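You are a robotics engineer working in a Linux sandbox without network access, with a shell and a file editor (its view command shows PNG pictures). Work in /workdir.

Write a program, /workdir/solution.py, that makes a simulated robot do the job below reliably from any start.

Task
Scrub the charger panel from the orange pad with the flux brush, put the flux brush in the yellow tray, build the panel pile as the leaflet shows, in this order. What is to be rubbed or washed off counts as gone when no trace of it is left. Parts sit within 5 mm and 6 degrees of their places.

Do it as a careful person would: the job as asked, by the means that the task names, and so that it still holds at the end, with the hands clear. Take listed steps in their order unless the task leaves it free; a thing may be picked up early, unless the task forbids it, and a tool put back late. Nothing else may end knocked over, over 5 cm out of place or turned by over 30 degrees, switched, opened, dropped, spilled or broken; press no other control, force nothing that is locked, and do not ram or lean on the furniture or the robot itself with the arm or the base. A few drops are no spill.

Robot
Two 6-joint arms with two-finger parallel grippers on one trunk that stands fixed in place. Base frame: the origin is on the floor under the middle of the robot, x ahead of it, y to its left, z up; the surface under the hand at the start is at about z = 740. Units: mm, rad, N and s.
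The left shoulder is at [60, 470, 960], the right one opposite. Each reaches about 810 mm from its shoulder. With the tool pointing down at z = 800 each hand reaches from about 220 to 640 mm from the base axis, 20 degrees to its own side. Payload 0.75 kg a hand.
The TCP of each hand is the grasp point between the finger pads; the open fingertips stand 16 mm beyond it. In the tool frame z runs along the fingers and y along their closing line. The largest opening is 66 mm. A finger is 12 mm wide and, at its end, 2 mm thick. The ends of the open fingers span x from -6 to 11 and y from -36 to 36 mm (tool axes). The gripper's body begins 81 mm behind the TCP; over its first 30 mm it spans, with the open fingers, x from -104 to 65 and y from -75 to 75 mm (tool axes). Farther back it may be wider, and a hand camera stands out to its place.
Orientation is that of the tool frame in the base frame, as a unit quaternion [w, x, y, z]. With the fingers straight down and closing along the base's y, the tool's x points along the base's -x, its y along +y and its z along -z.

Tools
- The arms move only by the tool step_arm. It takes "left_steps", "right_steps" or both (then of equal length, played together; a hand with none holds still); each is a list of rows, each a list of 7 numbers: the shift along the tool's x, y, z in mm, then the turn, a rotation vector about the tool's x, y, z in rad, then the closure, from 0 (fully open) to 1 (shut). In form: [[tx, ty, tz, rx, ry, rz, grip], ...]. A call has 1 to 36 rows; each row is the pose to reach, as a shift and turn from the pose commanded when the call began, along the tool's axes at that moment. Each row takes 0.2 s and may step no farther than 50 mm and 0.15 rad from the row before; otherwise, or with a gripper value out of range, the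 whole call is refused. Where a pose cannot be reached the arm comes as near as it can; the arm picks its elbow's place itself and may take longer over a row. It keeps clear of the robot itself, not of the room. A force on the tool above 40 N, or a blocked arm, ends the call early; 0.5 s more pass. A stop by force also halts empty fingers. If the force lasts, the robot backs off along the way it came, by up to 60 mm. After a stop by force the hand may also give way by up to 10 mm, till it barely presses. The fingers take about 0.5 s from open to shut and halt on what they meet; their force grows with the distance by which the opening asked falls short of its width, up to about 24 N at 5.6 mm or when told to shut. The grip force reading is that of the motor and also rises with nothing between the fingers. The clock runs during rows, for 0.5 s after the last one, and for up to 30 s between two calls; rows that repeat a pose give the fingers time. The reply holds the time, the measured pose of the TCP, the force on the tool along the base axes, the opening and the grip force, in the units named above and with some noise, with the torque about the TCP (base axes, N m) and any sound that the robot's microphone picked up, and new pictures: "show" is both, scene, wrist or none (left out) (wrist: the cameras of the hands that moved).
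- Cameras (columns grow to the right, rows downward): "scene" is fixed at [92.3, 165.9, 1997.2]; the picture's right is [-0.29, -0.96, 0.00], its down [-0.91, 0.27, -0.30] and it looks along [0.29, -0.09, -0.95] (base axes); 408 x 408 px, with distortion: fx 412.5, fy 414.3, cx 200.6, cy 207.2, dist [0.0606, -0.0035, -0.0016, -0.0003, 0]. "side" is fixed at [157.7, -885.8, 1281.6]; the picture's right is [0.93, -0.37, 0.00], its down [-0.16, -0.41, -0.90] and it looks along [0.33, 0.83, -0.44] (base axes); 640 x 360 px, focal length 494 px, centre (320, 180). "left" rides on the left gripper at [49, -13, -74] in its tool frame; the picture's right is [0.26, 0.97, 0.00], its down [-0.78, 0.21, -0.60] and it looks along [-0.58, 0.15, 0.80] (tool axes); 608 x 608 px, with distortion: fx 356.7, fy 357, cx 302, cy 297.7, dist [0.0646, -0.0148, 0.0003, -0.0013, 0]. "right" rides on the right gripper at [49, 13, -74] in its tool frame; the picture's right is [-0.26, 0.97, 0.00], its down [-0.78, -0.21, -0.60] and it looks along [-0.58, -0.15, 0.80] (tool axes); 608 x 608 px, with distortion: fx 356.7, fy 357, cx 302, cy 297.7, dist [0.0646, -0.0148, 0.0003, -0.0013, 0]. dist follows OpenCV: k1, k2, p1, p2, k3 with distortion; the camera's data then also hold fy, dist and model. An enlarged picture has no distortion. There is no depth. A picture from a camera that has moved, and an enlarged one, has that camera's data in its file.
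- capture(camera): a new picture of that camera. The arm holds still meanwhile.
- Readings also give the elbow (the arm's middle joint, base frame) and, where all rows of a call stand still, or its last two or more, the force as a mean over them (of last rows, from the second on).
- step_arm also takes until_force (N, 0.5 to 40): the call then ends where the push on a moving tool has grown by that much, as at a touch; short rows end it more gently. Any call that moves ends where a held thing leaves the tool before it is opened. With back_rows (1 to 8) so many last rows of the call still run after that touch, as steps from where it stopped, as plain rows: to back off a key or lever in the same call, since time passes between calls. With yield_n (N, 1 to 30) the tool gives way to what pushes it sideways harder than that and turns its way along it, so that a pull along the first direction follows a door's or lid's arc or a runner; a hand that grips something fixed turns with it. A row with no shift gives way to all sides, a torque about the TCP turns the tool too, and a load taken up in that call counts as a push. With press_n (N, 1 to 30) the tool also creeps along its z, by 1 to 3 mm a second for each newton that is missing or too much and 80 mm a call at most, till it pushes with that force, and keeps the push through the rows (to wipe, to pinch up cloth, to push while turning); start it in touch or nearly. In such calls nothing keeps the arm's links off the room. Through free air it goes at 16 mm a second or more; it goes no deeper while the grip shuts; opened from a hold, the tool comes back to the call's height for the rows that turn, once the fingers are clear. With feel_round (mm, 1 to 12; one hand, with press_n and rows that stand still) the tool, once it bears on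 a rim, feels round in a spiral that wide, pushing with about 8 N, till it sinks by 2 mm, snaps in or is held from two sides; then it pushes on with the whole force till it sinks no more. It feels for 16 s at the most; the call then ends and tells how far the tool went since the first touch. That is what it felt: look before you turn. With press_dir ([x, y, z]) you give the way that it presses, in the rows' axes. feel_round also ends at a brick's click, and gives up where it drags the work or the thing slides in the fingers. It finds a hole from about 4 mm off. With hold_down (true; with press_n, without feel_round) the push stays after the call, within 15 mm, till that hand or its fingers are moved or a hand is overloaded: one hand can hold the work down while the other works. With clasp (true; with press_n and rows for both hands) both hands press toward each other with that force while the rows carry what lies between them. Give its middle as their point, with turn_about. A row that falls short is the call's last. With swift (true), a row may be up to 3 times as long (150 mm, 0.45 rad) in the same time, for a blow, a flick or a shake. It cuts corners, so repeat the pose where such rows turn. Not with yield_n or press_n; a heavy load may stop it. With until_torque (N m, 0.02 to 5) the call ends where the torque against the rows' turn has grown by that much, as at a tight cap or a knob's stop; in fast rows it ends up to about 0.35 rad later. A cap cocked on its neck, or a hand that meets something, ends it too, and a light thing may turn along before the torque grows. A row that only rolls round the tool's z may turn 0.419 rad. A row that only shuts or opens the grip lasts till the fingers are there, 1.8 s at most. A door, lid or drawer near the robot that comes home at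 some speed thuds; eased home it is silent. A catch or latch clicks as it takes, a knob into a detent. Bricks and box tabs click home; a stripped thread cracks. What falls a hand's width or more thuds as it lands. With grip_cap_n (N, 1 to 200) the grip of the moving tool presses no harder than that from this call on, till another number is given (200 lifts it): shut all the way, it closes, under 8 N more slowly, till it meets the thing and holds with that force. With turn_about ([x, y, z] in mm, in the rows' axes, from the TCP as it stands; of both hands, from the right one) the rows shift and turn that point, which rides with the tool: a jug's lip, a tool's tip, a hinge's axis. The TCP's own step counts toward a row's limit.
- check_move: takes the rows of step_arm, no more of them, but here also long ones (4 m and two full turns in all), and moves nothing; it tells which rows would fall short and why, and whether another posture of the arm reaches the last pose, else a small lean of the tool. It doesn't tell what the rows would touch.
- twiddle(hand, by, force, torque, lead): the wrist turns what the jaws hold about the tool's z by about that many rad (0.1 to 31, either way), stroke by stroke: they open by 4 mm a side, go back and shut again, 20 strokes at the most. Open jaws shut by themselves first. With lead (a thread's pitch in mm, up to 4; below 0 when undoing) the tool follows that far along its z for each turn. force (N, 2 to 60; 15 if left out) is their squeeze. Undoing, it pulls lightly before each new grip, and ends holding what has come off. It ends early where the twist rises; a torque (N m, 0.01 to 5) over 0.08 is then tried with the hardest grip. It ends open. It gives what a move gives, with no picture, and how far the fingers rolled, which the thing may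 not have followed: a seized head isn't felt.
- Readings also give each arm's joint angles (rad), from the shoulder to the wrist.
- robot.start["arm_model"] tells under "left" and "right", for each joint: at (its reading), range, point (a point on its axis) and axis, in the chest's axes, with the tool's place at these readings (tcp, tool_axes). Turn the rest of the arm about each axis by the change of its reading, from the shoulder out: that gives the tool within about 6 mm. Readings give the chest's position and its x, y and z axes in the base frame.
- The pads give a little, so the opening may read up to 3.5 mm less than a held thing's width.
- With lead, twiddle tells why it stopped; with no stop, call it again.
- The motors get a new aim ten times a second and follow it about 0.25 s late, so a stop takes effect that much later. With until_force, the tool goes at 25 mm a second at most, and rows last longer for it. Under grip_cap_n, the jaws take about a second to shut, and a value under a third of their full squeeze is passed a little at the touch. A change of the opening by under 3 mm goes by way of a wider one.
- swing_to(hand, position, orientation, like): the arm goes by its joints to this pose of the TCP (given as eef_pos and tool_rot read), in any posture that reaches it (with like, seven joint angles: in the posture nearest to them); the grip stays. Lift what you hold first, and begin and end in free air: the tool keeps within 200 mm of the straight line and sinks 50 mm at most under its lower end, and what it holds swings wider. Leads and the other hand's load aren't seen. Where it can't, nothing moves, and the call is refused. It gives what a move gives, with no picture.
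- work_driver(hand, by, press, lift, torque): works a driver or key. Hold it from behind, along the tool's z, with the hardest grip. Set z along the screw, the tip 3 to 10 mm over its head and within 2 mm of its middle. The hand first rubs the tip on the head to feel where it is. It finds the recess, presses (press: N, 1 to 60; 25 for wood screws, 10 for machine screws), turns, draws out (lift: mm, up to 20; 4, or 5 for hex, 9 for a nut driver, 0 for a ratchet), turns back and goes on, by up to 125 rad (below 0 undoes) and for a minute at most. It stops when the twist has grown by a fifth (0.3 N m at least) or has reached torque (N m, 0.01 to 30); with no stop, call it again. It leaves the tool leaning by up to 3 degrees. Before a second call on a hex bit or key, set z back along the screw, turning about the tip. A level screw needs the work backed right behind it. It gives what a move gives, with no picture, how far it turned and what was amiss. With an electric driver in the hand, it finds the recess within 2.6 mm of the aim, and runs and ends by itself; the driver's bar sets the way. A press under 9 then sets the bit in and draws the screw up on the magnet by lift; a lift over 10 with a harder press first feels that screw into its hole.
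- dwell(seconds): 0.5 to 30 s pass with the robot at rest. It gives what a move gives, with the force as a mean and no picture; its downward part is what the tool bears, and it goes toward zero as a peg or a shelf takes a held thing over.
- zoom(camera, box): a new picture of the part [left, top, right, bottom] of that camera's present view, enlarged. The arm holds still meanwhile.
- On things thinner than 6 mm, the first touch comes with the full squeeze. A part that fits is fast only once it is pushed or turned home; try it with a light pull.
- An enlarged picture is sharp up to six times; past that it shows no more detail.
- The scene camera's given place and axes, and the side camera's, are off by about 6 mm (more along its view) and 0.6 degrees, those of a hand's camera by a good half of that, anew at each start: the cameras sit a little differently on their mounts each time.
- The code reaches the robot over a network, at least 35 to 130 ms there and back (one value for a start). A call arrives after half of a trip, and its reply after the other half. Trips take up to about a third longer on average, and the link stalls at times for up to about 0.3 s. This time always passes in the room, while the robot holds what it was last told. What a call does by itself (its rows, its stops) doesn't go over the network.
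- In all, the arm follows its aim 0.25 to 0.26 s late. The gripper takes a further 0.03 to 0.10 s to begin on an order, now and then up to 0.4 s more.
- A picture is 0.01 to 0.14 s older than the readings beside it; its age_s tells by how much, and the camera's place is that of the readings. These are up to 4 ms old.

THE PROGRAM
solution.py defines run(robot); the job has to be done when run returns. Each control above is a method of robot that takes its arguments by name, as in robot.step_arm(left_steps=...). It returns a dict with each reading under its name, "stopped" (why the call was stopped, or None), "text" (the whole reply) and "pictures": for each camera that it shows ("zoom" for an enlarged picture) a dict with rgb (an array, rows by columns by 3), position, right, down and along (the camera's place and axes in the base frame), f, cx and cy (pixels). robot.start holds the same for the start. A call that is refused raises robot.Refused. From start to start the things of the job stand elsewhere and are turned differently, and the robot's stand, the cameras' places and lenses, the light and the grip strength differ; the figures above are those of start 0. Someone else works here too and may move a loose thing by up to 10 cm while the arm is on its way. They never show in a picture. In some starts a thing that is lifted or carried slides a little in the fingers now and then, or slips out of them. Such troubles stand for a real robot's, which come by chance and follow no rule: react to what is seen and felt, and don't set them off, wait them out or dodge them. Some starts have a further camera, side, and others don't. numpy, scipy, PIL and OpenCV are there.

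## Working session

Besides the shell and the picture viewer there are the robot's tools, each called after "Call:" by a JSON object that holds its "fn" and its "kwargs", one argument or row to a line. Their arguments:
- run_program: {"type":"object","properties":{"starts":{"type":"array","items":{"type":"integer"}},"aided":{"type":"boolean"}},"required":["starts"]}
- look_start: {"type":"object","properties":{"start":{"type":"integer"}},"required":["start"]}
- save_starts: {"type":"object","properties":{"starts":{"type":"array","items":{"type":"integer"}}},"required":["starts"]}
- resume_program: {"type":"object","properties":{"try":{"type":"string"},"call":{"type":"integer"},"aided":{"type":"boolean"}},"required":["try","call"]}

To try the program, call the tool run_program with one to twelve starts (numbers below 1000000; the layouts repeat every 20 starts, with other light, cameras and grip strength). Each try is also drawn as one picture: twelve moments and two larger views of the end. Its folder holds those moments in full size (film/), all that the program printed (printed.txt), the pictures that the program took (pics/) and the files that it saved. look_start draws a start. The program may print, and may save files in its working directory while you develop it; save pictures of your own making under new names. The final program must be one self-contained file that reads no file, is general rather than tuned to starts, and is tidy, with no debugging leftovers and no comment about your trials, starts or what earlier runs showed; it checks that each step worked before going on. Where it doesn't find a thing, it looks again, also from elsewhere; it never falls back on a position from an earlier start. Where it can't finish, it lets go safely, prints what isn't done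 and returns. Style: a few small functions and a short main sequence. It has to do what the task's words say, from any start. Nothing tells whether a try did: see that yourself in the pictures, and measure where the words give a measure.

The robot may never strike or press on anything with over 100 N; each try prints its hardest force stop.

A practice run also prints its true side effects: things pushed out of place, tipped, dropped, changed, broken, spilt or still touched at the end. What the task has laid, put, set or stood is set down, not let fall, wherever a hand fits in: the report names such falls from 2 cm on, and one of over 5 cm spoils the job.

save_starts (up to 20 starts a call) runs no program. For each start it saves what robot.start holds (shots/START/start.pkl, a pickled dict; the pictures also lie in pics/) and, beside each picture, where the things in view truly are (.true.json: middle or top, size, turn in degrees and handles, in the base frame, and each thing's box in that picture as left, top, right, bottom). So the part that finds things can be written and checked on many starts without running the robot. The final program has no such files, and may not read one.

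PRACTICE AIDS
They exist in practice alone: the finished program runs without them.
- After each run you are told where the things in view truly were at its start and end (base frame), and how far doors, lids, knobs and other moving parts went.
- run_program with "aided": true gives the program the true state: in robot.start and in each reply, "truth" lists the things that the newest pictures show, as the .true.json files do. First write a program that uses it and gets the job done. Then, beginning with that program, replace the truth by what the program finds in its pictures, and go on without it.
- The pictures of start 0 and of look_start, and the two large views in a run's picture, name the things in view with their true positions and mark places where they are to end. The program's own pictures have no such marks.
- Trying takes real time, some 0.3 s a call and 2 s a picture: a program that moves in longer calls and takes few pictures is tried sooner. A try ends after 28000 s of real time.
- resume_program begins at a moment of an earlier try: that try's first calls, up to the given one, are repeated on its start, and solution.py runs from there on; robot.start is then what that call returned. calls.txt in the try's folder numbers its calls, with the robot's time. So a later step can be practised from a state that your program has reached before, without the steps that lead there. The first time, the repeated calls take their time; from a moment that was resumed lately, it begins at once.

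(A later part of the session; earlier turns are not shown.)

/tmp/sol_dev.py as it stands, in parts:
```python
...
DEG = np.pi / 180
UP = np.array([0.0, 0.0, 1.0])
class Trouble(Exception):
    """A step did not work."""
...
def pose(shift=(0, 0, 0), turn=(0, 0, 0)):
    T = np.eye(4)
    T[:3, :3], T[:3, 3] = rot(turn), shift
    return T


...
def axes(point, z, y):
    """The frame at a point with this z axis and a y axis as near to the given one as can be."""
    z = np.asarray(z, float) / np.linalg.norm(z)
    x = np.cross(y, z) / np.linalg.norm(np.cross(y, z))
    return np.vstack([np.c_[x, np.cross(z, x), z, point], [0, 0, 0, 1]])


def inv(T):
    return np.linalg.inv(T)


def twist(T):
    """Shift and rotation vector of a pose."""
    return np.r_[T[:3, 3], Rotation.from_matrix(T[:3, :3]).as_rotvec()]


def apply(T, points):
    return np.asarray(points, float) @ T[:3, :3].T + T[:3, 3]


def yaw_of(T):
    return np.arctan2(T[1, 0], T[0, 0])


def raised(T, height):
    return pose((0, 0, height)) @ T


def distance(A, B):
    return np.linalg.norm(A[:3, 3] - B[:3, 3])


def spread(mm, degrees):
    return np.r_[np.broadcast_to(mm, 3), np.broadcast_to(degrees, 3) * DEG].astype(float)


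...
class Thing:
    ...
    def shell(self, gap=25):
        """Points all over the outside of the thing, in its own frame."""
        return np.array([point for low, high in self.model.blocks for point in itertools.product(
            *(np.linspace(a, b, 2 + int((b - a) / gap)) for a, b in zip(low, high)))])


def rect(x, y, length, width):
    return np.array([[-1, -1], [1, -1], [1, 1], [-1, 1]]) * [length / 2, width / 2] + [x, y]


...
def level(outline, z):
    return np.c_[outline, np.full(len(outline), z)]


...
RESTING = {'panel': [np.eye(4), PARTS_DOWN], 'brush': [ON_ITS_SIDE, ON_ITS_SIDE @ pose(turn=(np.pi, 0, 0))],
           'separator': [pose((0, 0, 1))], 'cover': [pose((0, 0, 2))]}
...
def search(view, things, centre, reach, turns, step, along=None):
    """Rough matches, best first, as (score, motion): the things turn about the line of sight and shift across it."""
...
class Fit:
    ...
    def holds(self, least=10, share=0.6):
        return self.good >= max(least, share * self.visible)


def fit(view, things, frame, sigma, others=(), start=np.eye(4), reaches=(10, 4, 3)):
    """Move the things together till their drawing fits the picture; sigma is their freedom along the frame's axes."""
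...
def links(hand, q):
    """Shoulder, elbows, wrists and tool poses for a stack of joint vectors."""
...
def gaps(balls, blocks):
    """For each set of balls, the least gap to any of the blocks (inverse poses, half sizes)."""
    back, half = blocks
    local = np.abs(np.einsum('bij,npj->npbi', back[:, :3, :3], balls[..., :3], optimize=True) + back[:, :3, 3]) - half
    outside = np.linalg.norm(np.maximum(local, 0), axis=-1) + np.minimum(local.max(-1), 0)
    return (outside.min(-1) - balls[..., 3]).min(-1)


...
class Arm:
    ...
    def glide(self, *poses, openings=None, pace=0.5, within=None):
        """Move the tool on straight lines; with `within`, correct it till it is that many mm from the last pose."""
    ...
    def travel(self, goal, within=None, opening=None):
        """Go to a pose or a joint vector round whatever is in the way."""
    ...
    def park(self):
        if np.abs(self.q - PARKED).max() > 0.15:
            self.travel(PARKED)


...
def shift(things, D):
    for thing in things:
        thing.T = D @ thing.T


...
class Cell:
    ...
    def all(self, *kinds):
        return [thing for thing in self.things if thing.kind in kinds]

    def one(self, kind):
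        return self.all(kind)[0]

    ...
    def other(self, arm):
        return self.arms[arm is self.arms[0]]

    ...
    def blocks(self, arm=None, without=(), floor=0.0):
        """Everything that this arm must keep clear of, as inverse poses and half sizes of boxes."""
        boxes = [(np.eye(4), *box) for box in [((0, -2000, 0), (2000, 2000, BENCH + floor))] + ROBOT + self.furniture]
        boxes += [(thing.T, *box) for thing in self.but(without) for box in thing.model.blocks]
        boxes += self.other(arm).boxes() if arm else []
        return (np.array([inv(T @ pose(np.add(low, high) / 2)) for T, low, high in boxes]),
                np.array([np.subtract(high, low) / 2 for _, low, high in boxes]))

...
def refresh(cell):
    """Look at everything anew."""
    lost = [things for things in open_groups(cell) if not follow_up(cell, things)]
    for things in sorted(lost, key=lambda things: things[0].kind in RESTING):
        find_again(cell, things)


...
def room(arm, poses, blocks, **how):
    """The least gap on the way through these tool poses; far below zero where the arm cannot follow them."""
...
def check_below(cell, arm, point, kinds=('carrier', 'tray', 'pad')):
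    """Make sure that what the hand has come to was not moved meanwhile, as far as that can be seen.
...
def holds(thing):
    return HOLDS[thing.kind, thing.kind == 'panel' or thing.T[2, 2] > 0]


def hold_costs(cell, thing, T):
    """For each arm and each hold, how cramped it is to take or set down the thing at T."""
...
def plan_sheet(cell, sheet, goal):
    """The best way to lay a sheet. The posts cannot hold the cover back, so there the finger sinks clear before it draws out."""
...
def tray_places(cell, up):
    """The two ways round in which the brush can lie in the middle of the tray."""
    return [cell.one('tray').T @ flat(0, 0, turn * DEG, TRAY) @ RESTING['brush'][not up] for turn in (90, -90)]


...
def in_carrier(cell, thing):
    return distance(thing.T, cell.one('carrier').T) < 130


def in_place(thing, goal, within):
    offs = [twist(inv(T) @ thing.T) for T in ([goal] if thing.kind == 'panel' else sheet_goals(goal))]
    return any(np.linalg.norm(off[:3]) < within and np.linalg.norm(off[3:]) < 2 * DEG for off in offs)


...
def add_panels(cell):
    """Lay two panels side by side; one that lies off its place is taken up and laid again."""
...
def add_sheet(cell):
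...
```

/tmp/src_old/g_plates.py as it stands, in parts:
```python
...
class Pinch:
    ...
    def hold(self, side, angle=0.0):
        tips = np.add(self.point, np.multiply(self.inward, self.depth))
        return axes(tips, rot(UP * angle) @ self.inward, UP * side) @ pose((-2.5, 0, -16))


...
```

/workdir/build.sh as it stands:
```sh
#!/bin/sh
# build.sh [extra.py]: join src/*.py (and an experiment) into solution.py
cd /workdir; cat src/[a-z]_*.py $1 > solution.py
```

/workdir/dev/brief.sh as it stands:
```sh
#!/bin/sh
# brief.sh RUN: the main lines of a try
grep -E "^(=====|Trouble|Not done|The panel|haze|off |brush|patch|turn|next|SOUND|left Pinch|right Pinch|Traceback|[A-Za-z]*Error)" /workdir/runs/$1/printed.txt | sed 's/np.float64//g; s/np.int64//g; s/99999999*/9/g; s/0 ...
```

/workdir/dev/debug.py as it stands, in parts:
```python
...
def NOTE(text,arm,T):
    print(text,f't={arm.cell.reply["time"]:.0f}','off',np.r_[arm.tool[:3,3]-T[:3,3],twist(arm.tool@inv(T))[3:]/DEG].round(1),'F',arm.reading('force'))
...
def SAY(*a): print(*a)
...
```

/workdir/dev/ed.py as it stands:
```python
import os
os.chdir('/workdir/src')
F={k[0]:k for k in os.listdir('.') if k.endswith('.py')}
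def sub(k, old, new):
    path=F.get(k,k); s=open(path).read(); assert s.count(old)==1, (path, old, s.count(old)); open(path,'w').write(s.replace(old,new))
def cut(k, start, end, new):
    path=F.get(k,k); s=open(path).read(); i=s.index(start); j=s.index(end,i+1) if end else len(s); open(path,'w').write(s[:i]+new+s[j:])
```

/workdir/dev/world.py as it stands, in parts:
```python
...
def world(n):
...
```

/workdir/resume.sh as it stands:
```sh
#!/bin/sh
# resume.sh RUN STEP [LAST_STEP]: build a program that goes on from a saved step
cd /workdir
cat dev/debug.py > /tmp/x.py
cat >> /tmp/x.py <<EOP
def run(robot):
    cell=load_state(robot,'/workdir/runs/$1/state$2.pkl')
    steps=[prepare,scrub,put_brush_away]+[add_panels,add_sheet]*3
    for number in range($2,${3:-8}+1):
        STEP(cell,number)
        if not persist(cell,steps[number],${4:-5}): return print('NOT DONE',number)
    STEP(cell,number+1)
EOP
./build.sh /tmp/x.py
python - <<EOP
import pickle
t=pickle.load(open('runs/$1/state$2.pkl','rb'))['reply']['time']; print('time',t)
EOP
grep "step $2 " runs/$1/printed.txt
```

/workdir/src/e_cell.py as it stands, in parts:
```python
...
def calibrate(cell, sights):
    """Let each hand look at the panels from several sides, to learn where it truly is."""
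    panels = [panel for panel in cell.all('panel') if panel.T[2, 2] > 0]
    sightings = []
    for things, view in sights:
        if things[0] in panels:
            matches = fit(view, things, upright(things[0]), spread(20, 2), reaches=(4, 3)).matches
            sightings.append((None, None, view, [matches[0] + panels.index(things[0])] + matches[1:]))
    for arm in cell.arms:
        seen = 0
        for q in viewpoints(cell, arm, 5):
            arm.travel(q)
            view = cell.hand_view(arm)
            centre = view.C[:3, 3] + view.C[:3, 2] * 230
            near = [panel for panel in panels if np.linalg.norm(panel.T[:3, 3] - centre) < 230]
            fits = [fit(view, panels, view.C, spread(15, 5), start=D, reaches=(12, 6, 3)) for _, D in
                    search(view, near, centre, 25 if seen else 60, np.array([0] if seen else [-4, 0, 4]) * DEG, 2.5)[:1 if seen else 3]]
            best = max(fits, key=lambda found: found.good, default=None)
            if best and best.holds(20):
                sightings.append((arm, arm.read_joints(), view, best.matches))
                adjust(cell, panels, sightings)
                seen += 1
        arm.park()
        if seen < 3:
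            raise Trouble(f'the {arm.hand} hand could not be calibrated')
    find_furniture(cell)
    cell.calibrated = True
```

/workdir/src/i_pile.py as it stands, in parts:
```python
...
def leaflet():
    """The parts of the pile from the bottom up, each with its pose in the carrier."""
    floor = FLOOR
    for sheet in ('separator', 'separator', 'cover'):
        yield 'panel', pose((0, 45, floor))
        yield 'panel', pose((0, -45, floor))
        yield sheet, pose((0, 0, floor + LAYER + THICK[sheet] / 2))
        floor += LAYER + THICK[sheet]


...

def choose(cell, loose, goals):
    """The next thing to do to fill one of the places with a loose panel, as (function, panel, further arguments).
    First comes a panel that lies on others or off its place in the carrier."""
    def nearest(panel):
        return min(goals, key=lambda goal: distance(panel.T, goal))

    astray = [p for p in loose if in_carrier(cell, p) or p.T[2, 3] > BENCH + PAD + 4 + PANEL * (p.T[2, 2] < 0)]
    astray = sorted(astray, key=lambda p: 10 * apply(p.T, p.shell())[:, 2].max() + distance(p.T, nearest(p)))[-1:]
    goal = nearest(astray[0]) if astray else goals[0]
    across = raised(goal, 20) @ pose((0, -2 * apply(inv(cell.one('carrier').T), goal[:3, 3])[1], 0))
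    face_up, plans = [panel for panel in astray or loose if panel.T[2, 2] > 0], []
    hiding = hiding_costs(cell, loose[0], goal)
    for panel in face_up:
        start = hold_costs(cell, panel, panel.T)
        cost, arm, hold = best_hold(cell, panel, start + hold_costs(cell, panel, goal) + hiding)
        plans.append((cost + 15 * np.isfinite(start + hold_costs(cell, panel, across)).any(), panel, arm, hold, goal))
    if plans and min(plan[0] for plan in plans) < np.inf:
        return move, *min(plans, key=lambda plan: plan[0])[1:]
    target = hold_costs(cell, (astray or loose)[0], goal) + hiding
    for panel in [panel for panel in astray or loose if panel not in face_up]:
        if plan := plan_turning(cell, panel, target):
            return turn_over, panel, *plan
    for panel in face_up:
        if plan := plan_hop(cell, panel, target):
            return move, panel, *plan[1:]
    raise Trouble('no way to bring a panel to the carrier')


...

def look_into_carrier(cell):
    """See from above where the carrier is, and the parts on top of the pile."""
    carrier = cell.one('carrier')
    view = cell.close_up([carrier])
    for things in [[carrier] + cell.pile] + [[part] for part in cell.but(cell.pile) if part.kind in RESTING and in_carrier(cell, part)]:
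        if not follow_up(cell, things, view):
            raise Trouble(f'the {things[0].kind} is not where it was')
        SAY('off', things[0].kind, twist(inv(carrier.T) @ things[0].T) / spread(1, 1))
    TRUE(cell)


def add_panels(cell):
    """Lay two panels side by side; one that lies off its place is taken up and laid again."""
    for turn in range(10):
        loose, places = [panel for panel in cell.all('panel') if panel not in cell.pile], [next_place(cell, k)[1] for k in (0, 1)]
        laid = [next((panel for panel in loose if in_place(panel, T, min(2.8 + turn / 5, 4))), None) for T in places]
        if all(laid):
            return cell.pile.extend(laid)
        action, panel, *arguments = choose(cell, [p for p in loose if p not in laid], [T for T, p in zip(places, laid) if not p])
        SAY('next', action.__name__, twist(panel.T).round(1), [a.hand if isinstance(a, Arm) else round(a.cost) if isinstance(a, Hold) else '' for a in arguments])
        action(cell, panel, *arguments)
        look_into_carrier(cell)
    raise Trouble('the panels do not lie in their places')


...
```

```bash
cd /workdir/dev && python - <<'E'
from ed import *
sub('e',"""                    search(view, near, centre, 25 if seen else 60, np.array([0] if seen else [-4, 0, 4]) * DEG, 2.5)[:1 if seen else 3]]""",
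"""                    search(view, near, centre, 60, np.array([-4, 0, 4]) * DEG, 2.5)[:3]]""")
E
cd /workdir && ./build.sh dev/debug.py && time python dev/t22.py 035_start29 035_start27 2>&1 | tail -90
```

```text
  fit 142 142 [16.9 -5.  -3.1 -0.8  2.3  2.3]
 adjust [-0.1  0.1 -0.3 -0.  -0.   0. ] [ 0.1  0.  -0.2  0.5 -0.4 -0.3] [-0. -0. -0. -0. -0. -0.]
  fit 130 130 [-26.9   2.4  -3.5   2.9  -2.4  -1.8]
  fit 130 130 [-26.9   2.4  -3.4   2.9  -2.4  -1.8]
  fit 130 130 [-26.9   2.4  -3.5   2.9  -2.4  -1.8]
 adjust [-2.2  3.9 -1.6 -0.2 -0.4  0.4] [ 0.6 -0.3  0.4  3.5 -1.3 -0.2] [-0.  0. -0.  0.  0. -0.]
  fit 123 124 [ 0.8 -1.  -1.   0.1  0.2 -0.1]
  fit 123 124 [ 0.8 -1.  -1.   0.1  0.2 -0.1]
  fit 123 124 [ 0.8 -1.  -1.   0.1  0.2 -0.1]
 adjust [ 0.4  1.7  0.2 -0.1 -0.6  0.1] [-0.2 -0.2  0.5  3.1 -1.5 -0.4] [ 0. -0. -0. -0. -0. -0.]
  fit 179 180 [ 0.4  1.2  1.7  0.2 -0.4 -0.1]
  fit 179 180 [ 0.4  1.2  1.7  0.2 -0.4 -0.1]
  fit 179 180 [ 0.4  1.2  1.7  0.2 -0.4 -0.1]
 adjust [ 2.6  8.7 -1.5  0.3 -0.6 -0.1] [-0.2 -0.1  0.   3.1 -1.3 -0.2] [ 0.  0.  0. -0. -0. -0.]
  fit 107 107 [-1.1 -0.3 -0.6  0.1  0.4  0.3]
  fit 107 107 [-1.1 -0.3 -0.6  0.1  0.4  0.3]
  fit 107 107 [-1.1 -0.3 -0.6  0.1  0.4  0.3]
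 adjust [ 2.1  9.5 -1.6  0.3 -0.6 -0.1] [-0.2  0.1 -0.1  3.1 -1.4 -0.1] [ 0.  0.  0. -0. -0.  0.]
  fit 140 140 [ 3.9 11.9 -0.7  0.7  0.6  0.7]
  fit 140 140 [ 3.9 11.9 -0.7  0.7  0.6  0.7]
  fit 140 140 [ 3.9 11.9 -0.7  0.7  0.6  0.7]
 adjust [ 2.1  9.5 -1.5  0.3 -0.6 -0.1] [-0.2  0.1 -0.1  3.1 -1.4 -0.1] [ 0.1 -0.   0.2 -0.1  1.7 -0.1]
  fit 129 129 [ 3.4 -8.6 -0.6  0.5  0.6  2. ]
  fit 129 129 [ 3.4 -8.6 -0.6  0.5  0.6  2. ]
  fit 92 148 [36.3 -1.6  9.2 -1.7  1.4  1.3]
 adjust [ 4.6  3.3  0.5  0.3 -0.8 -0.8] [-0.9  0.1 -0.1  3.1 -1.4 -0.1] [-0.5 -0.   0.4 -1.6 -0.9 -0.6]
  fit 222 223 [ 1.7  1.3  1.  -0.1  0.3  0.2]
  fit 222 223 [ 1.6  1.3  1.1 -0.1  0.3  0.2]
  fit 222 223 [ 1.6  1.3  1.1 -0.1  0.3  0.2]
 adjust [ 5.8  0.9  0.   0.2 -0.8 -0.7] [-0.9  0.  -0.1  3.1 -1.3 -0.2] [-0.2  0.   0.5 -1.9 -0.8 -0.5]
  fit 191 194 [-2.7  0.   2.7 -0.2 -0.7  0.4]
  fit 191 194 [-2.7  0.   2.7 -0.2 -0.7  0.4]
  fit 191 194 [-2.6  0.1  2.7 -0.2 -0.7  0.4]
 adjust [ 5.9  1.4  1.7  0.1 -0.8 -0.4] [-0.6  0.1 -0.1  3.1 -1.3 -0.2] [-0.2 -0.   0.8 -1.2 -0.7 -0.9]
  fit 145 145 [-3.1 -1.5  1.3 -0.6  0.6 -0.1]
  fit 145 145 [-3.1 -1.5  1.3 -0.6  0.6 -0.1]
  fit 145 145 [-3.1 -1.5  1.3 -0.6  0.6 -0.1]
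 adjust [ 6.3  1.8  2.1  0.2 -0.8 -0.4] [-0.6  0.1 -0.1  3.1 -1.3 -0.2] [-0.2  0.   0.7 -1.1 -0.8 -0.9]
run got [ 3.3 -5.   2.7 -0.1 -0.7 -0.6] [array([-0.7,  0.1,  0.2,  3.3, -1.6, -0.3]), array([-0.1,  0.1,  0.7, -1.1, -0.8, -0.9])]
  fit 143 143 [ 3.1  1.8 -2.1  0.7  1.8 -1.6]
  fit 143 143 [ 3.1  1.8 -2.1  0.7  1.8 -1.6]
  fit 100 141 [40.1 -6.6 10.4  0.4  1.9 -1.7]
 adjust [-0.1  0.2  4.1 -0.  -0.  -0. ] [ 0.1  0.  -0.  -0.1 -0.2 -1.4] [-0. -0.  0.  0.  0. -0.]
  fit 136 137 [-7.8  0.3 -2.   0.3 -0.9 -0.6]
  fit 136 137 [-7.8  0.3 -2.   0.3 -0.9 -0.6]
  fit 98 103 [-49.2 -12.7   0.8   0.5   0.1  -1. ]
 adjust [-3.9  0.6  6.3 -0.1  0.2 -0.3] [ 0.2  0.3  0.1  0.2 -0.9 -1.9] [-0. -0. -0.  0.  0. -0.]
  fit 194 194 [-1.1 -3.3 -1.2 -0.3 -0.5 -0. ]
  fit 194 194 [-1.  -3.3 -1.2 -0.3 -0.5 -0. ]
  fit 194 194 [-1.  -3.3 -1.3 -0.3 -0.5 -0. ]
 adjust [-9.1  1.7  5.9 -0.1  0.3 -0. ] [-0.1 -0.   0.   0.4 -0.9 -2.5] [-0.  0. -0.  0. -0.  0.]
  fit 152 152 [-0.3 -0.3  0.2 -0.2 -0.2 -0.2]
  fit 152 152 [-0.3 -0.3  0.2 -0.2 -0.2 -0.2]
  fit 152 152 [-0.3 -0.3  0.2 -0.2 -0.2 -0.2]
 adjust [-8.6  1.9  6.4 -0.1  0.3 -0.1] [-0.  -0.2  0.1  0.5 -0.7 -2.5] [ 0.  0. -0.  0.  0.  0.]
  fit 128 128 [-0.5  1.1 -0.2  0.2  0.   0.1]
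 adjust [-8.5  2.   6.  -0.1  0.3 -0.1] [-0.1 -0.1  0.1  0.5 -0.7 -2.6] [-0. -0.  0.  0.  0.  0.]
  fit 126 126 [-3.8  4.7 -5.1  3.4 -0.7  1.1]
  fit 126 126 [-3.8  4.7 -5.1  3.4 -0.7  1.1]
  fit 93 107 [ 31.2 -16.2  -8.7   2.6  -0.6   1.1]
 adjust [-8.5  2.1  6.  -0.1  0.3 -0. ] [-0.1 -0.1  0.1  0.5 -0.7 -2.6] [ 0.6  0.  -0.1 -1.6 -1.6 -0.5]
  fit 135 135 [  0.8 -14.3   2.6  -1.8   1.6   0.4]
  fit 135 135 [  0.8 -14.3   2.6  -1.8   1.6   0.4]
  fit 135 135 [  0.9 -14.2   2.6  -1.8   1.6   0.4]
 adjust [-6.4  3.8  6.  -0.1  0.1 -0.2] [-0.3 -0.2  0.1  0.5 -0.7 -2.6] [ 1.6  0.1 -0.3 -2.5 -2.3  0.9]
  fit 101 101 [-0.1 -0.5  0.9  0.  -0.   0.2]
  fit 101 101 [-0.1 -0.5  0.9  0.  -0.   0.2]
  fit 101 101 [-0.1 -0.5  0.9  0.  -0.   0.2]
 adjust [-6.4  4.1  5.9 -0.1  0.  -0.4] [-0.5 -0.1  0.1  0.5 -0.7 -2.6] [ 1.5  0.6 -0.8 -2.5 -2.4  0.7]
  fit 149 149 [-1.7  0.5 -0.5  0.2  0.2 -0.2]
  fit 149 149 [-1.6  0.6 -0.4  0.2  0.2 -0.2]
  fit 149 149 [-1.7  0.5 -0.5  0.2  0.2 -0.2]
 adjust [-5.1  3.7  6.4 -0.1 -0.  -0.3] [-0.5 -0.1  0.1  0.5 -0.7 -2.6] [ 1.5  1.  -1.  -2.5 -2.4  0.8]
  fit 163 163 [-3.   0.8  2.9 -0.7 -0.2  0. ]
  fit 163 163 [-3.   0.8  2.9 -0.7 -0.2  0. ]
  fit 163 163 [-3.   0.8  2.9 -0.7 -0.2  0. ]
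 adjust [-4.8  4.   6.9 -0.1 -0.1 -0.5] [-0.4 -0.1 -0.   0.5 -0.7 -2.5] [ 1.5  0.3 -0.7 -2.5 -2.6  0.3]
run got [-4.8  4.1  6.9 -0.1 -0.1 -0.5] [array([-0.4, -0.1, -0. ,  0.5, -0.7, -2.5]), array([ 1.5,  0.3, -0.7, -2.5, -2.6,  0.3])]
real	0m40.358s
user	0m47.582s
sys	0m0.782s
```

```bash
cd /workdir/dev && python - <<'E'
from ed import *
sub('e',"""            fits = [fit(view, panels, view.C, spread(15, 5), start=D, reaches=(12, 6, 3)) for _, D in
                    search(view, near, centre, 60, np.array([-4, 0, 4]) * DEG, 2.5)[:3]]
            best = max(fits, key=lambda found: found.good, default=None)
            if best and best.holds(20):""","""            guesses = [np.eye(4)] + [D for _, D in search(view, near, centre, 60, np.array([-4, 0, 4]) * DEG, 2.5)[:3]]
            best = max((fit(view, panels, view.C, spread(15, 5), start=D, reaches=(12, 6, 3)) for D in guesses), key=lambda found: found.good)
            if best.holds(20):""")
sub('i','''    """The parts of the pile from the bottom up, each with its pose in the carrier."""''',
'''    """The parts of the pile from the bottom up, each with its pose in the carrier; the panels keep 1 mm farther out, clear of each other."""''')
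sub('i',"pose((0, 45, floor))","pose((0, 46, floor))")
sub('i',"pose((0, -45, floor))","pose((0, -46, floor))")
sub('i','''def choose(cell, loose, goals):''','''def hooks(carrier):
    """Ways to hook the shut fingers into a corner post, as (tool pose, outward direction, lean)."""
    for corner, lean, side in itertools.product(rect(0, 0, 162, 148), np.array([0, 10, 20]) * DEG, (1, -1)):
        way = carrier.T[:3, :2] @ corner / np.linalg.norm(corner)
        yield axes(apply(carrier.T, (*corner, 72)), -UP - way * np.tan(lean), way * side) @ pose((-2.5, 0, 4)), way, lean


def pull_nearer(cell, carrier):
    """Draw the carrier 4 cm toward a shoulder, if possible where nothing lies in its way."""
    load, plans = [thing for thing in cell.all('carrier', *RESTING) if in_carrier(cell, thing)], []
    back, half = cell.blocks(without=load)
    for arm, (T, way, lean) in itertools.product(cell.arms, hooks(carrier)):
        pulled = apply(carrier.T, carrier.shell(12)) + 40 * way
        gap = min(room(arm, [raised(T, 40), raised(T, 20), T], cell.blocks(arm), opening=0),
                  room(arm, [T, pose(52 * way) @ T], cell.blocks(arm, load), opening=0))
        cost = np.linalg.norm(pulled.mean(0) - links(arm.hand, arm.q)[0]) + lean * 30 + 2 * max(8 - gap, 0)
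        if gap > 1.5:
            plans.append((cost + 50 * (gaps(level(pulled, 0)[None], (back[1:], half[1:]))[0] < 3), arm, T, way))
    if not plans:
        raise Trouble('the carrier is out of reach')
    _, arm, T, way = min(plans, key=lambda plan: plan[0])
    SAY('pull', arm.hand, twist(T), way)
    arm.travel(raised(T, 45), within=2, opening=0)
    check_below(cell, arm, carrier.T[:3, 3])
    arm.glide(T, pace=0.25)
    NOTE('hooked', arm, T)
    arm.glide(pose(52 * way) @ T, pace=0.12)
    NOTE('pulled', arm, pose(52 * way) @ T)
    shift(load, pose(40 * way))
    arm.glide(pose(42 * way) @ T, pose(42 * way) @ raised(T, 45), pace=0.25)
    arm.park()
    refresh(cell)


def choose(cell, loose, goals):''')
sub('i','''    target = hold_costs(cell, (astray or loose)[0], goal) + hiding
''','''    target = hold_costs(cell, (astray or loose)[0], goal) + hiding
    if np.isinf(target).all() and goal[0, 3] > 560:
        return pull_nearer, cell.one('carrier')
''')
sub('i','''def look_into_carrier(cell):''','''def lies_well(panel, goal, slack):
    """Whether a panel lies in its place and in its own half of the carrier."""
    return in_place(panel, goal, 2.9 + slack) and np.abs(apply(inv(goal) @ panel.T, panel.shell())[:, 1]).max() < 46.1 + slack


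def look_into_carrier(cell):''')
sub('i',"if in_place(panel, T, min(2.8 + turn / 5, 4))), None)","if lies_well(panel, T, min(turn, 6) / 10)), None)")
sub('i','''        action, panel, *arguments = choose(''','''        action, thing, *arguments = choose(''')
sub('i',"twist(panel.T).round(1), [a.hand","twist(thing.T).round(1), [a.hand")
sub('i',"        action(cell, panel, *arguments)","        action(cell, thing, *arguments)")
E
cd /workdir && ./build.sh dev/debug.py && cat > dev/t23.py <<'E'
from world import *
import time
S.SAY=lambda *a: None; S.NOTE=lambda *a: None
def dry(n,dx,dy,when=0):
    c=world(n); t0=time.time(); out=[]
    def fake_move(cell,thing,arm,hold,T):
        inside=distance(T,c.one('carrier').T)<130
        out.append(f"{arm.hand[0].upper()}{hold.cost:.0f}"+('' if inside else 'hop')); thing.T=T
    def fake_turn(cell,pn,arm,pinch,lift,T,tilt,steep):
        pn.T=T; out.append("FLIP")
    def fake_sheet(cell,s,goal):
        arm,pinch,T,tilt,steep=plan_sheet(c,s,goal); out.append(f"<{arm.hand[0]} {tilt/DEG:.0f},{steep/DEG:.0f}>"); s.T=goal
    S.move=fake_move; S.turn_over=fake_turn; S.move_sheet=fake_sheet; S.look_into_carrier=lambda c:None
    S.refresh=lambda c: out.append(f"PULL->({c.one('carrier').T[0,3]:.0f},{c.one('carrier').T[1,3]:.0f})"); S.check_below=lambda *a:None
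    for a in c.arms: a.travel=a.glide=a.park=lambda *a,**k:None
    c.one('brush').T=tray_places(c,True)[0]
    try:
        for k in range(3):
            if k==when:
                shift([c.one('carrier')]+c.pile,pose((dx,dy,0))); T=c.one('carrier').T
                back,half=c.blocks(without=[c.one('carrier')]+c.pile)
                g=gaps(level(apply(T,c.one('carrier').shell(12)),0)[None],(back[1:],half[1:]))[0]
                out.append(f'[{T[0,3]:.0f},{T[1,3]:.0f},{yaw_of(T)/DEG:.0f} gap {g:.0f}]')
                if g<1: return
            add_panels(c); add_sheet(c)
    except Trouble as e: out.append(str(e).upper())
    print(n,' '.join(out),f'{time.time()-t0:.0f}s',flush=True)
if __name__=='__main__':
    for n in sys.argv[1:]:
        for dx,dy,when in ((95,0,0),(70,70,2),(70,-70,1),(-95,0,0),(0,95,0),(0,-95,0)): dry(int(n),dx,dy,when)
E
cd dev; python world.py | cut -c1-30; (timeout 500 python t23.py 0 1 7 > /tmp/a.txt 2>&1 &) ; timeout 500 python t23.py 2 3 6 ; sleep 5; cat /tmp/a.txt
```

```text
bench end 517.0243669192362 95
0 ca(575,34,-89) pav(389,37,95
bench end 508.60768987951167 7
1 ca(598,46,-88) pav(370,33,90
bench end 569.1522120763302 79
2 ca(480,93,-96) pav(286,70,94
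bench end 422.0 96.0
3 ca(584,-54,-90) pav(385,-81,
bench end 459.2981539343471 81
4 ca(418,0,-87) pav(233,0,92) 
bench end 578.097437989607 84.
5 ca(500,104,-93) pav(290,104,
bench end 519.0060921937443 87
6 ca(589,41,104) pav(389,27,87
bench end 483.2981539343471 10
7 ca(560,-7,-88) pav(388,-10,9
bench end 561.7349126620934 79
8 ca(557,100,-85) pav(332,99,9
bench end 475.21912418526904 8
9 ca(517,-7,-82) pav(300,2,78)
bench end 524.1522120763302 86
10 ca(540,40,-101) pav(350,14,
bench end 409.09743798960704 7
11 ca(592,-63,-83) pav(396,-87
bench end 627.0548186098171 99
12 ca(548,140,-83) pav(346,132
bench end 477.2981539343471 92
13 ca(481,-3,-90) pav(276,-27,
bench end 509.05481860981706 8
14 ca(555,28,0) pav(323,3,93) 
bench end 541.0060921937443 58
15 ca(487,99,-89) pav(305,105,
bench end 533.1522120763302 11
16 ca(540,40,-167) pav(321,56,
bench end 552.0060921937443 66
17 ca(493,96,-98) pav(297,93,1
bench end 522.0060921937443 76
18 ca(564,55,-92) pav(364,26,7
bench end 436.2981539343471 99
19 ca(467,-56,-84) pav(288,-60
2 [575,93,-96 gap 27] L10 L2 <l 15,22> L14 L22 <l 10,22> FLIP L10 R2hop L6 <l 10,22> 15s
2 L6 L3 <l 20,28> L6 R14 <l 15,22> [550,163,-96 gap 80] FLIP L7 R2hop L2 <l 10,22> 19s
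3 [679,-54,-90 gap 20] PULL->(652,-84) R22 R6 <l 25,25> FLIP R22 R22 <l 20,22> L2hop R22 L10hop R6 <l 20,22> 31s
3 R14 R3 <l 20,28> [654,-124,-90 gap 51] FLIP R18 R18 NO WAY TO BRING THE SEPARATOR TO THE CARRIER 10s
0 [670,34,-89 gap 13] PULL->(643,63) PULL->(615,92) L18 L10 <l 20,28> L14 FLIP L6 <l 15,22> R2hop L14 R3hop L7 <l 10,22> 59s
0 L18 L10 <l 20,34> L18 R14 <l 15,22> [645,104,-89 gap 38] FLIP L18 R2hop L7 <l 10,22> 18s
1 L18 L10 <l 20,28> L14 FLIP L7 <l 15,22> [668,116,-88 gap 15] R2hop L22 R6hop L14 <l 10,22> 27s
```

```bash
cd /workdir && dev/brief.sh 035_start27 | tail -22; ./resume.sh 035_start27 3 3 2; grep -n "" runs/035_start27/calls.txt | sed -n '1,3p;$p'; python - <<'E'
import pickle
t=pickle.load(open('/workdir/runs/035_start27/state3.pkl','rb'))['reply']['time']
for l in open('/workdir/runs/035_start27/calls.txt'):
    if f'{t:.1f}' in l or f'{t-0.1:.1f}' in l: print(l,end='')
E
```

```text
===== step 0 t=0.0 calls=0 cpu=0 wall=20:58:07
===== step 1 t=114.7 calls=48 cpu=29 wall=21:00:35
brush 10.471975511965976 right 0.0
brush meeting [297.02 -89.28 900. 1. 0.36 0.63] 25.487545046654997
brush met t=144 off [ 0.2 -0.5 1. -0.2 -0.1 -0. ] F [-7.5, 12.6, 1.6]
patch (-42, 0, 42) 10.471975511965976 [ 80. -10.]
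haze [1.53 2.24 1.56]
patch (42, 0, -42) 10.35577847157908 [90. 0.]
===== step 2 t=300.9 calls=134 cpu=36 wall=21:04:43
brush meeting [297.02 -89.28 900. 1. 0.36 0.63] 25.487545046654997
brush met t=315 off [-0.3 -0.1 0.4 0.1 0.2 0.1] F [2.3, 0.3, 4.9]
===== step 3 t=344.0 calls=158 cpu=38 wall=21:05:36
next move [ 488.9 -245.8 740. -0. -0. -1.6] ['right', 18, '']
Trouble: the carrier is not where it was.
next turn_over [394.8 -7.7 762.6 2.2 2.3 -0. ] ['right', '', '', '', '', '']
turn right Pinch(point=(32.5, -43, 0.8), inward=(0, (1), 0), span=86, sink=0, angle=0.0, side=1) 35.0 [395.83 -8.29 745. -0. -0. -
off carrier [ 0. 0. 0. -0. -0. -0.]
Trouble: no way to bring a panel to the carrier.
Trouble: no way to bring a panel to the carrier.
Trouble: no way to bring a panel to the carrier.
Trouble: no way to bring a panel to the carrier.
Not done: laying the lowest panels; laying the first separator; laying the middle panels; laying the second separator; laying the 
time 344.0
===== step 3 t=344.0 calls=158 cpu=38 wall=21:05:36
1:1 5.6 s step_arm
2:2 6.4 s swing_to
3:3 11.3 s step_arm
280:280 589.3 s zoom
157 344.0 s step_arm
```

```bash
cd /workdir && sed -n '155,161p' runs/035_start27/calls.txt
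```

```text
155 338.0 s step_arm
156 339.2 s step_arm
157 344.0 s step_arm
158 344.1 s zoom
159 350.2 s step_arm
160 350.2 s capture
161 352.4 s step_arm
```

Call:
{"fn": "resume_program", "kwargs": {
  "try": "035_start27",
  "call": 158
}}

```text
start 27: the program ran to its end; ended at 526 s after 131 calls; force stops 0; side effects: none; picture: runs/036_start27/film.png
truly, at the start (base frame, mm): flux brush middle [362.0, -289.0, 747.0], turned 92.0 degrees; charger panel middle [388.0, -10.0, 754.0], turned 92.0 degrees; yellow tray top [582.0, -428.0, 744.0], turned -102.0 degrees; panel carrier middle [560.0, -7.0, 778.0], turned -88.0 degrees; charger panel middle [478.0, -248.0, 749.0], turned -93.0 degrees; charger panel middle [624.0, -229.0, 749.0], turned -97.0 degrees; separator sheet middle [586.0, 335.0, 838.0], turned 7.0 degrees; charger panel middle [367.0, 263.0, 749.0], turned -91.0 degrees; charger panel middle [502.0, 206.0, 749.0], turned -93.0 degrees; separator sheet middle [582.0, 375.0, 838.0], turned 7.0 degrees; charger panel middle [626.0, 207.0, 749.0], turned -96.0 degrees; cardboard cover middle [576.0, 418.0, 838.0], turned 7.0 degrees; orange pad middle [388.0, -10.0, 742.0], turned -90.0 degrees; parts bin middle [755.0, 950.0, 1010.0], turned -90.0 degrees
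truly, at the end (base frame, mm): flux brush middle [583.0, -429.0, 751.0], turned 165.0 degrees; charger panel middle [388.0, -10.0, 754.0], turned 92.0 degrees; yellow tray top [582.0, -428.0, 744.0], turned -102.0 degrees; panel carrier middle [575.0, -27.0, 778.0], turned -89.0 degrees; charger panel middle [529.0, -27.0, 755.0], turned -89.0 degrees; charger panel middle [622.0, -26.0, 755.0], turned -90.0 degrees; separator sheet middle [586.0, 335.0, 838.0], turned 7.0 degrees; charger panel middle [367.0, 263.0, 749.0], turned -91.0 degrees; charger panel middle [502.0, 206.0, 749.0], turned -93.0 degrees; separator sheet middle [582.0, 375.0, 838.0], turned 7.0 degrees; charger panel middle [626.0, 207.0, 749.0], turned -96.0 degrees; cardboard cover middle [576.0, 418.0, 838.0], turned 7.0 degrees
truly, parts that move: bottom left small parts cabinet drawer slides from 0 (shut) to 125 (open) mm: 0 at the start, 0 to 0 on the way, 0 at the end; bottom right small parts cabinet drawer slides from 0 (shut) to 125 (open) mm: 0 at the start, 0 to 0 on the way, 0 at the end; bottom second small parts cabinet drawer slides from 0 (shut) to 125 (open) mm: 0 at the start, 0 to 0 on the way, 0 at the end
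 [ 0.4  0.5  0.  -0.  -0.   0.3]
look 28 panel 78/78 [ 0.  0. -0.  0. -0.  0.]
look 29 panel 78/78 [-0. -0.  0. -0. -0.  0.]
look 30 panel 78/78 [-0. -0. -0.  0. -0.  0.]
look 31 brush 30/44 [-0.2  0.1 -0.  -0.   0.  -0.1]
look 32 carrier 46/46 [ 0.1 -0.   0.  -0.  -0.   0. ]
off carrier [ 0.  0.  0.  0. -0.  0.]
next move [ 634.6 -224.3  740.    -0.    -0.    -1.7] ['right', 18, '']
look 33 panel 59/60 [-0.3 -0.3  2.2  0.2  0.2  0.5]
look 34 panel 37/38 [ 0.7 -0.5 -0.2  0.1 -0.2  0.1]
landed t=445 off [ 1.1  0.8  1.2  0.2 -0.2 -0. ] F [-10.1, -4.1, 6.0]
   then t=445 off [ 1.1  0.8  1.2  0.2 -0.2 -0. ] F [-10.1, -4.1, 6.0]
width 22.9
look 35 panel 15/18 [ 0.4  1.1 -0.2  0.2  0.1 -0.1]
look 36 carrier 29/30 [-0.3  0.   0.  -0.  -0.  -0.1]
look 37 panel 10/18 [-0.1  0.1 -0.1  0.1  0.4  0.1]
look 38 panel 10/18 [-0.1  0.1 -0.   0.2  0.4  0.1]
look 39 panel 66/66 [-1.   2.6 -0.  -0.  -0.  -0.6]
look 40 panel 66/66 [-0.1 -0.4 -0.  -0.  -0.  -0. ]
over goal t=464 off [ 1.7  1.2  3.3  0.6 -0.2  0. ] F [17.2, 14.3, -8.8]
landed t=466 off [ 1.6  0.1  2.7  0.3 -0.5  0.1] F [2.0, 1.7, 2.9]
   then t=467 off [ 0.2  0.1  0.8  0.5  0.5 -0.6] F [-6.9, -7.6, 3.0]
look 41 carrier 46/46 [ 0.2  0.   0.  -0.  -0.  -0. ]
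off carrier [ 0.  0.  0.  0.  0. -0.]
look 42 panel 79/79 [ 1.8 -0.1 -0.   0.  -0.  -0.7]
off panel [ 0.12 47.6   6.   -0.    0.   -0.64]
next move [ 488.5 -245.7  741.4   -0.     0.    -1.6] ['right', 6, '']
look 43 panel 71/71 [ 0.5 -1.7 -1.1  0.  -0.2  0.4]
look 44 panel 38/39 [ 1.  -0.4  1.3  0.1 -0.1 -0. ]
landed t=494 off [-0.2 -0.3  0.9 -0.1  0.1 -0.2] F [-8.2, -5.0, 7.3]
   then t=494 off [-0.2 -0.3  0.9 -0.1  0.1 -0.2] F [-8.2, -5.0, 7.3]
width 22.8
look 45 panel 20/21 [ 0.3 -1.8 -0.8 -0.1 -0.2 -0.3]
look 46 carrier 38/38 [-0.2  0.1  0.  -0.  -0.  -0. ]
look 47 panel 16/21 [-0.2 -0.  -0.2  0.   0.7  0. ]
look 48 panel 42/44 [ 0.   1.3 -0.  -0.  -0.  -0.4]
look 49 panel 43/43 [-0.7  0.4  0.  -0.  -0.   0. ]
over goal t=514 off [ 1.7  0.7  2.5 -0.  -0.2 -0.1] F [7.9, 8.5, -5.7]
landed t=516 off [ 0.3  0.3  1.8  0.3 -0.  -0.4] F [-3.9, -4.1, 3.3]
   then t=516 off [ 0.3  0.3  1.8  0.3 -0.  -0.4] F [-3.9, -4.1, 3.3]
look 50 carrier 45/46 [-0.2  0.   0.  -0.  -0.  -0. ]
off carrier [ 0. -0.  0. -0. -0. -0.]
look 51 panel 77/77 [ 0.6  0.6 -0.   0.  -0.  -0.3]
off panel [ -0.55 -45.17   6.    -0.     0.    -0.24]
look 52 panel 79/79 [ 0. -0. -0.  0. -0. -0.]
off panel [ 0.12 47.83  6.   -0.    0.   -0.62]
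===== step 4 t=526.3 calls=131 cpu=26 wall=22:07:22
```

```bash
cd /workdir && grep -nE "^(pull|hooked|pulled|next|Trouble|off )" runs/036_start27/printed.txt | cut -c1-170; sed -n '/^pull/,/^off carrier/p' runs/036_start27/printed.txt | cut -c1-150 | head -30
```

```text
2:next move [ 488.9 -245.8  740.    -0.    -0.    -1.6] ['right', 18, '']
11:Trouble: the carrier is not where it was.
29:next pull_nearer [598.   -6.  740.   -0.   -0.   -1.5] []
30:pull right [529.46 -90.83 808.07   1.06   2.88   0.25] [-0.65 -0.76  0.  ]
32:hooked t=415 off [-0.5 -0.6 -2.  -0.   0.2 -0.3] F [-14.0, -9.6, 1.6]
33:pulled t=420 off [ 3.9 10.3 10.7  1.2 -1.2  0.2] F [16.9, 13.7, -0.1]
46:off carrier [ 0.  0.  0.  0. -0.  0.]
47:next move [ 634.6 -224.3  740.    -0.    -0.    -1.7] ['right', 18, '']
63:off carrier [ 0.  0.  0.  0.  0. -0.]
65:off panel [ 0.12 47.6   6.   -0.    0.   -0.64]
66:next move [ 488.5 -245.7  741.4   -0.     0.    -1.6] ['right', 6, '']
81:off carrier [ 0. -0.  0. -0. -0. -0.]
83:off panel [ -0.55 -45.17   6.    -0.     0.    -0.24]
85:off panel [ 0.12 47.83  6.   -0.    0.   -0.62]
pull right [529.46 -90.83 808.07   1.06   2.88   0.25] [-0.65 -0.76  0.  ]
look 20 carrier 45/46 [ 0. -0.  0. -0. -0.  0.]
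hooked t=415 off [-0.5 -0.6 -2.  -0.   0.2 -0.3] F [-14.0, -9.6, 1.6]
pulled t=420 off [ 3.9 10.3 10.7  1.2 -1.2  0.2] F [16.9, 13.7, -0.1]
look 21 carrier 45/46 [10.  14.   0.  -0.  -0.  -0.5]
look 22 holder 100/103 [-0. -0.  0. -0. -0. -0.]
look 23 tray 24/28 [-0.1  0.  -0.   0.   0.   0. ]
look 24 pad 28/28 [-0.  0. -0.  0.  0.  0.]
look 25 panel 59/59 [ 0.  0. -0.  0. -0.  0.]
look 26 panel 79/79 [ 0.  0. -0.  0. -0. -0.]
look 27 panel 78/78 [ 0.4  0.5  0.  -0.  -0.   0.3]
look 28 panel 78/78 [ 0.  0. -0.  0. -0.  0.]
look 29 panel 78/78 [-0. -0.  0. -0. -0.  0.]
look 30 panel 78/78 [-0. -0. -0.  0. -0.  0.]
look 31 brush 30/44 [-0.2  0.1 -0.  -0.   0.  -0.1]
look 32 carrier 46/46 [ 0.1 -0.   0.  -0.  -0.   0. ]
off carrier [ 0.  0.  0.  0. -0.  0.]
```

View /workdir/runs/036_start27/film.png

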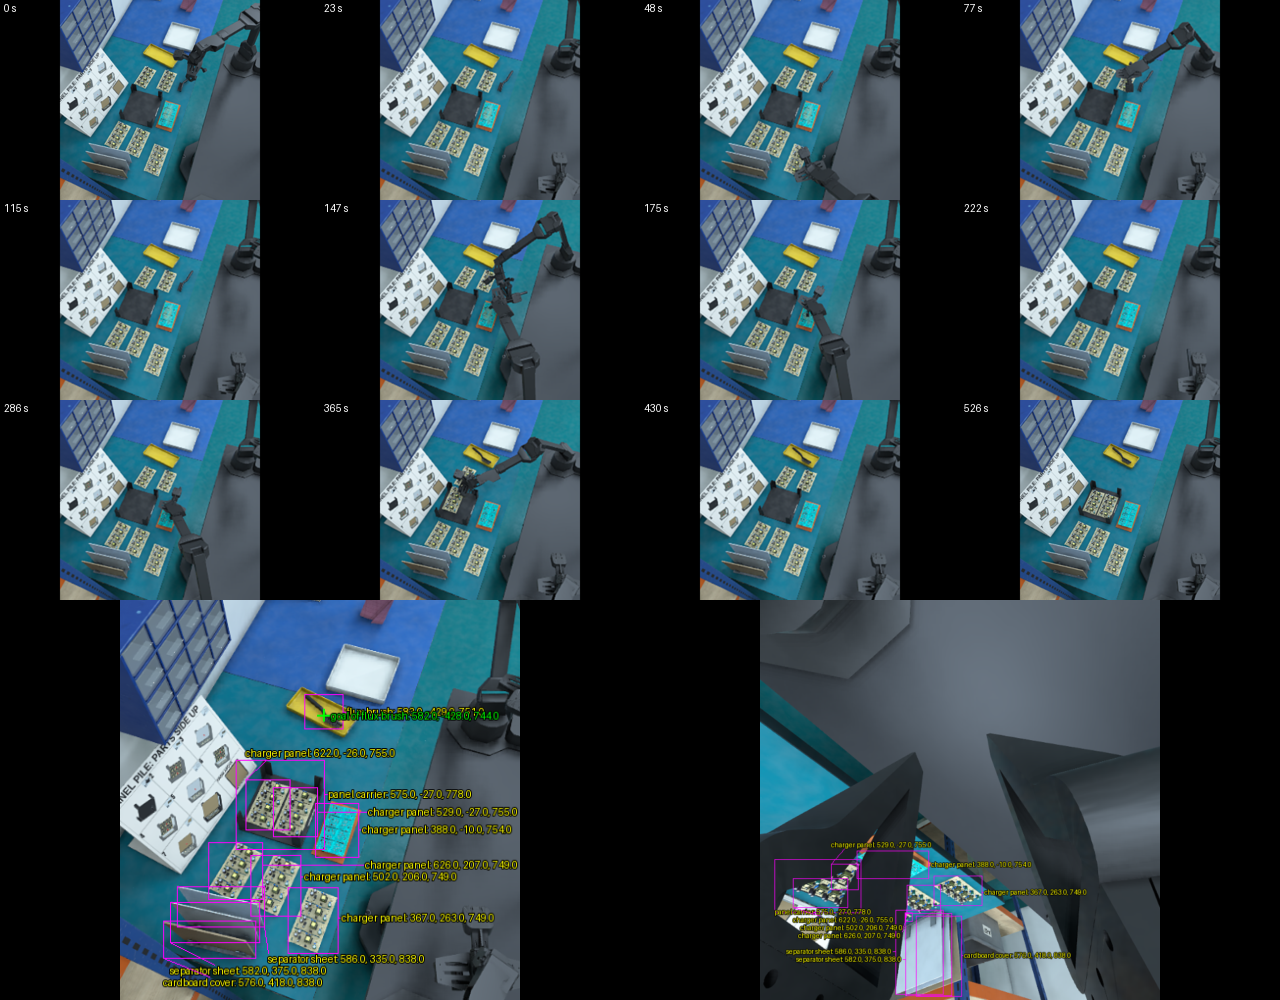

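```bash
cd /workdir/dev && python - <<'E'
from ed import *
sub('i','"""Draw the carrier 4 cm toward a shoulder','"""Draw the carrier about 3 cm toward a shoulder')
sub('i',"shift(load, pose(40 * way))","shift(load, pose(25 * way))")
sub('i',"arm.glide(pose(42 * way) @ T, pose(42 * way) @ raised(T, 45), pace=0.25)","arm.glide(pose(32 * way) @ T, pose(32 * way) @ raised(T, 45), pace=0.25)")
E
cd /workdir/runs; for r in 029* 03[0-5]*; do v=$([ -f $r/calls.txt ] && echo ok || echo VOID); printf "%s %s pics=%s size=%s film=%s  %s | %s\n" $r $v $(ls $r/pics 2>/dev/null| wc -l) $(du -sm $r | cut -f1) $(ls $r/film 2>/dev/null | wc -l) "$(grep '=====' $r/printed.txt | tail -1)" "$(tail -1 $r/log.txt | cut -c1-30)"; done; ls 035_start40 | grep -v look; ls 035_start42 | grep -v look; df -h /workdir | tail -1
```

```text
029_start24 ok pics=70 size=34 film=12  ===== step 1 t=107.9 calls=45 cpu=30 wall=17:12:40 | 
030_start24 ok pics=0 size=4 film=12   | 
031_start21 VOID pics=256 size=170 film=0  ===== step 11 t=753.1 calls=419 cpu=114 wall=17:55:41 | 792.9 step_arm left n=15 pos=[
031_start44 ok pics=312 size=210 film=12  ===== step 11 t=1299.2 calls=702 cpu=165 wall=18:16:03 | 1341.7 step_arm left n=14 pos=
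032_start44 ok pics=50 size=26 film=12  ===== step 3 t=321.0 calls=105 cpu=16 wall=18:40:00 | 321.0 step_arm right n=18 pos=
033_start23 VOID pics=280 size=184 film=0  ===== step 11 t=968.8 calls=519 cpu=157 wall=19:04:23 | 1020.9 step_arm left n=17 pos=
033_start26 ok pics=344 size=152 film=12  ===== step 1 t=102.6 calls=42 cpu=29 wall=18:44:06 | 897.8 step_arm right n=14 pos=
033_start30 VOID pics=348 size=202 film=0  ===== step 11 t=1049.2 calls=620 cpu=115 wall=19:06:13 | 1089.6 step_arm left n=16 pos=
033_start31 ok pics=464 size=311 film=12  ===== step 6 t=1061.7 calls=628 cpu=123 wall=19:05:35 | 1258.0 step_arm right n=22 pos
034_start25 ok pics=324 size=170 film=12  ===== step 8 t=847.6 calls=465 cpu=131 wall=19:50:49 | 884.8 step_arm left n=15 pos=[
034_start38 VOID pics=314 size=169 film=0  ===== step 8 t=811.8 calls=454 cpu=94 wall=19:49:12 | 880.1 step_arm left n=15 pos=[
034_start39 ok pics=244 size=132 film=12  ===== step 8 t=748.2 calls=423 cpu=94 wall=19:47:28 | 786.7 step_arm left n=15 pos=[
034_start46 VOID pics=328 size=180 film=0  ===== step 8 t=1014.9 calls=563 cpu=208 wall=19:55:50 | 1060.8 step_arm left n=17 pos=
034_start50 ok pics=362 size=156 film=12  ===== step 3 t=344.2 calls=151 cpu=48 wall=19:39:05 | 371.7 step_arm left n=20 pos=[
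034_start51 VOID pics=304 size=162 film=0  ===== step 8 t=1085.7 calls=559 cpu=211 wall=19:56:50 | 1130.1 step_arm left n=18 pos=
035_start27 ok pics=250 size=114 film=12  ===== step 3 t=344.0 calls=158 cpu=38 wall=21:05:36 | 454.6 step_arm right n=17 pos=
035_start28 VOID pics=258 size=133 film=0  ===== step 9 t=807.7 calls=461 cpu=79 wall=21:16:10 | 807.7 step_arm left n=15 pos=[
035_start29 ok pics=336 size=168 film=12  ===== step 9 t=850.7 calls=504 cpu=107 wall=21:18:13 | 850.7 step_arm left n=19 pos=[
035_start40 VOID pics=274 size=145 film=0  ===== step 9 t=837.2 calls=486 cpu=85 wall=21:17:19 | 837.2 step_arm left n=16 pos=[
035_start41 VOID pics=378 size=206 film=0  ===== step 9 t=1103.5 calls=672 cpu=104 wall=21:23:00 | 1103.5 step_arm left n=16 pos=
035_start42 ok pics=258 size=133 film=12  ===== step 9 t=798.5 calls=447 cpu=83 wall=21:16:04 | 798.5 step_arm left n=15 pos=[
log.txt
pics
printed.txt
solution.py
state0.pkl
state1.pkl
state2.pkl
state3.pkl
state4.pkl
state5.pkl
state6.pkl
state7.pkl
state8.pkl
state9.pkl
calls.txt
film
film.png
log.txt
pics
printed.txt
solution.py
state0.pkl
state1.pkl
state2.pkl
state3.pkl
state4.pkl
state5.pkl
state6.pkl
state7.pkl
state8.pkl
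state9.pkl
/dev/vda        252G  5.5G   76G   7% /tail: cannot open '029_start24/log.txt' for reading: No such file or directory
tail: cannot open '030_start24/log.txt' for reading: No such file or directory
```

```bash
cd /workdir && cat dev/debug.py > /tmp/x.py && cat >> /tmp/x.py <<'E'
class Enough(Exception): pass
_STEP,_run=STEP,run
def STEP(cell,number):
    _STEP(cell,number)
    if number==8 and cell.one('carrier').T[0,3]>530: raise Enough()
def run(robot):
    try: _run(robot)
    except Enough: print('Stopped on purpose before the cover.')
E
./build.sh /tmp/x.py && python -c "import ast;ast.parse(open('/workdir/solution.py').read())"
```

```text
(no output)
```

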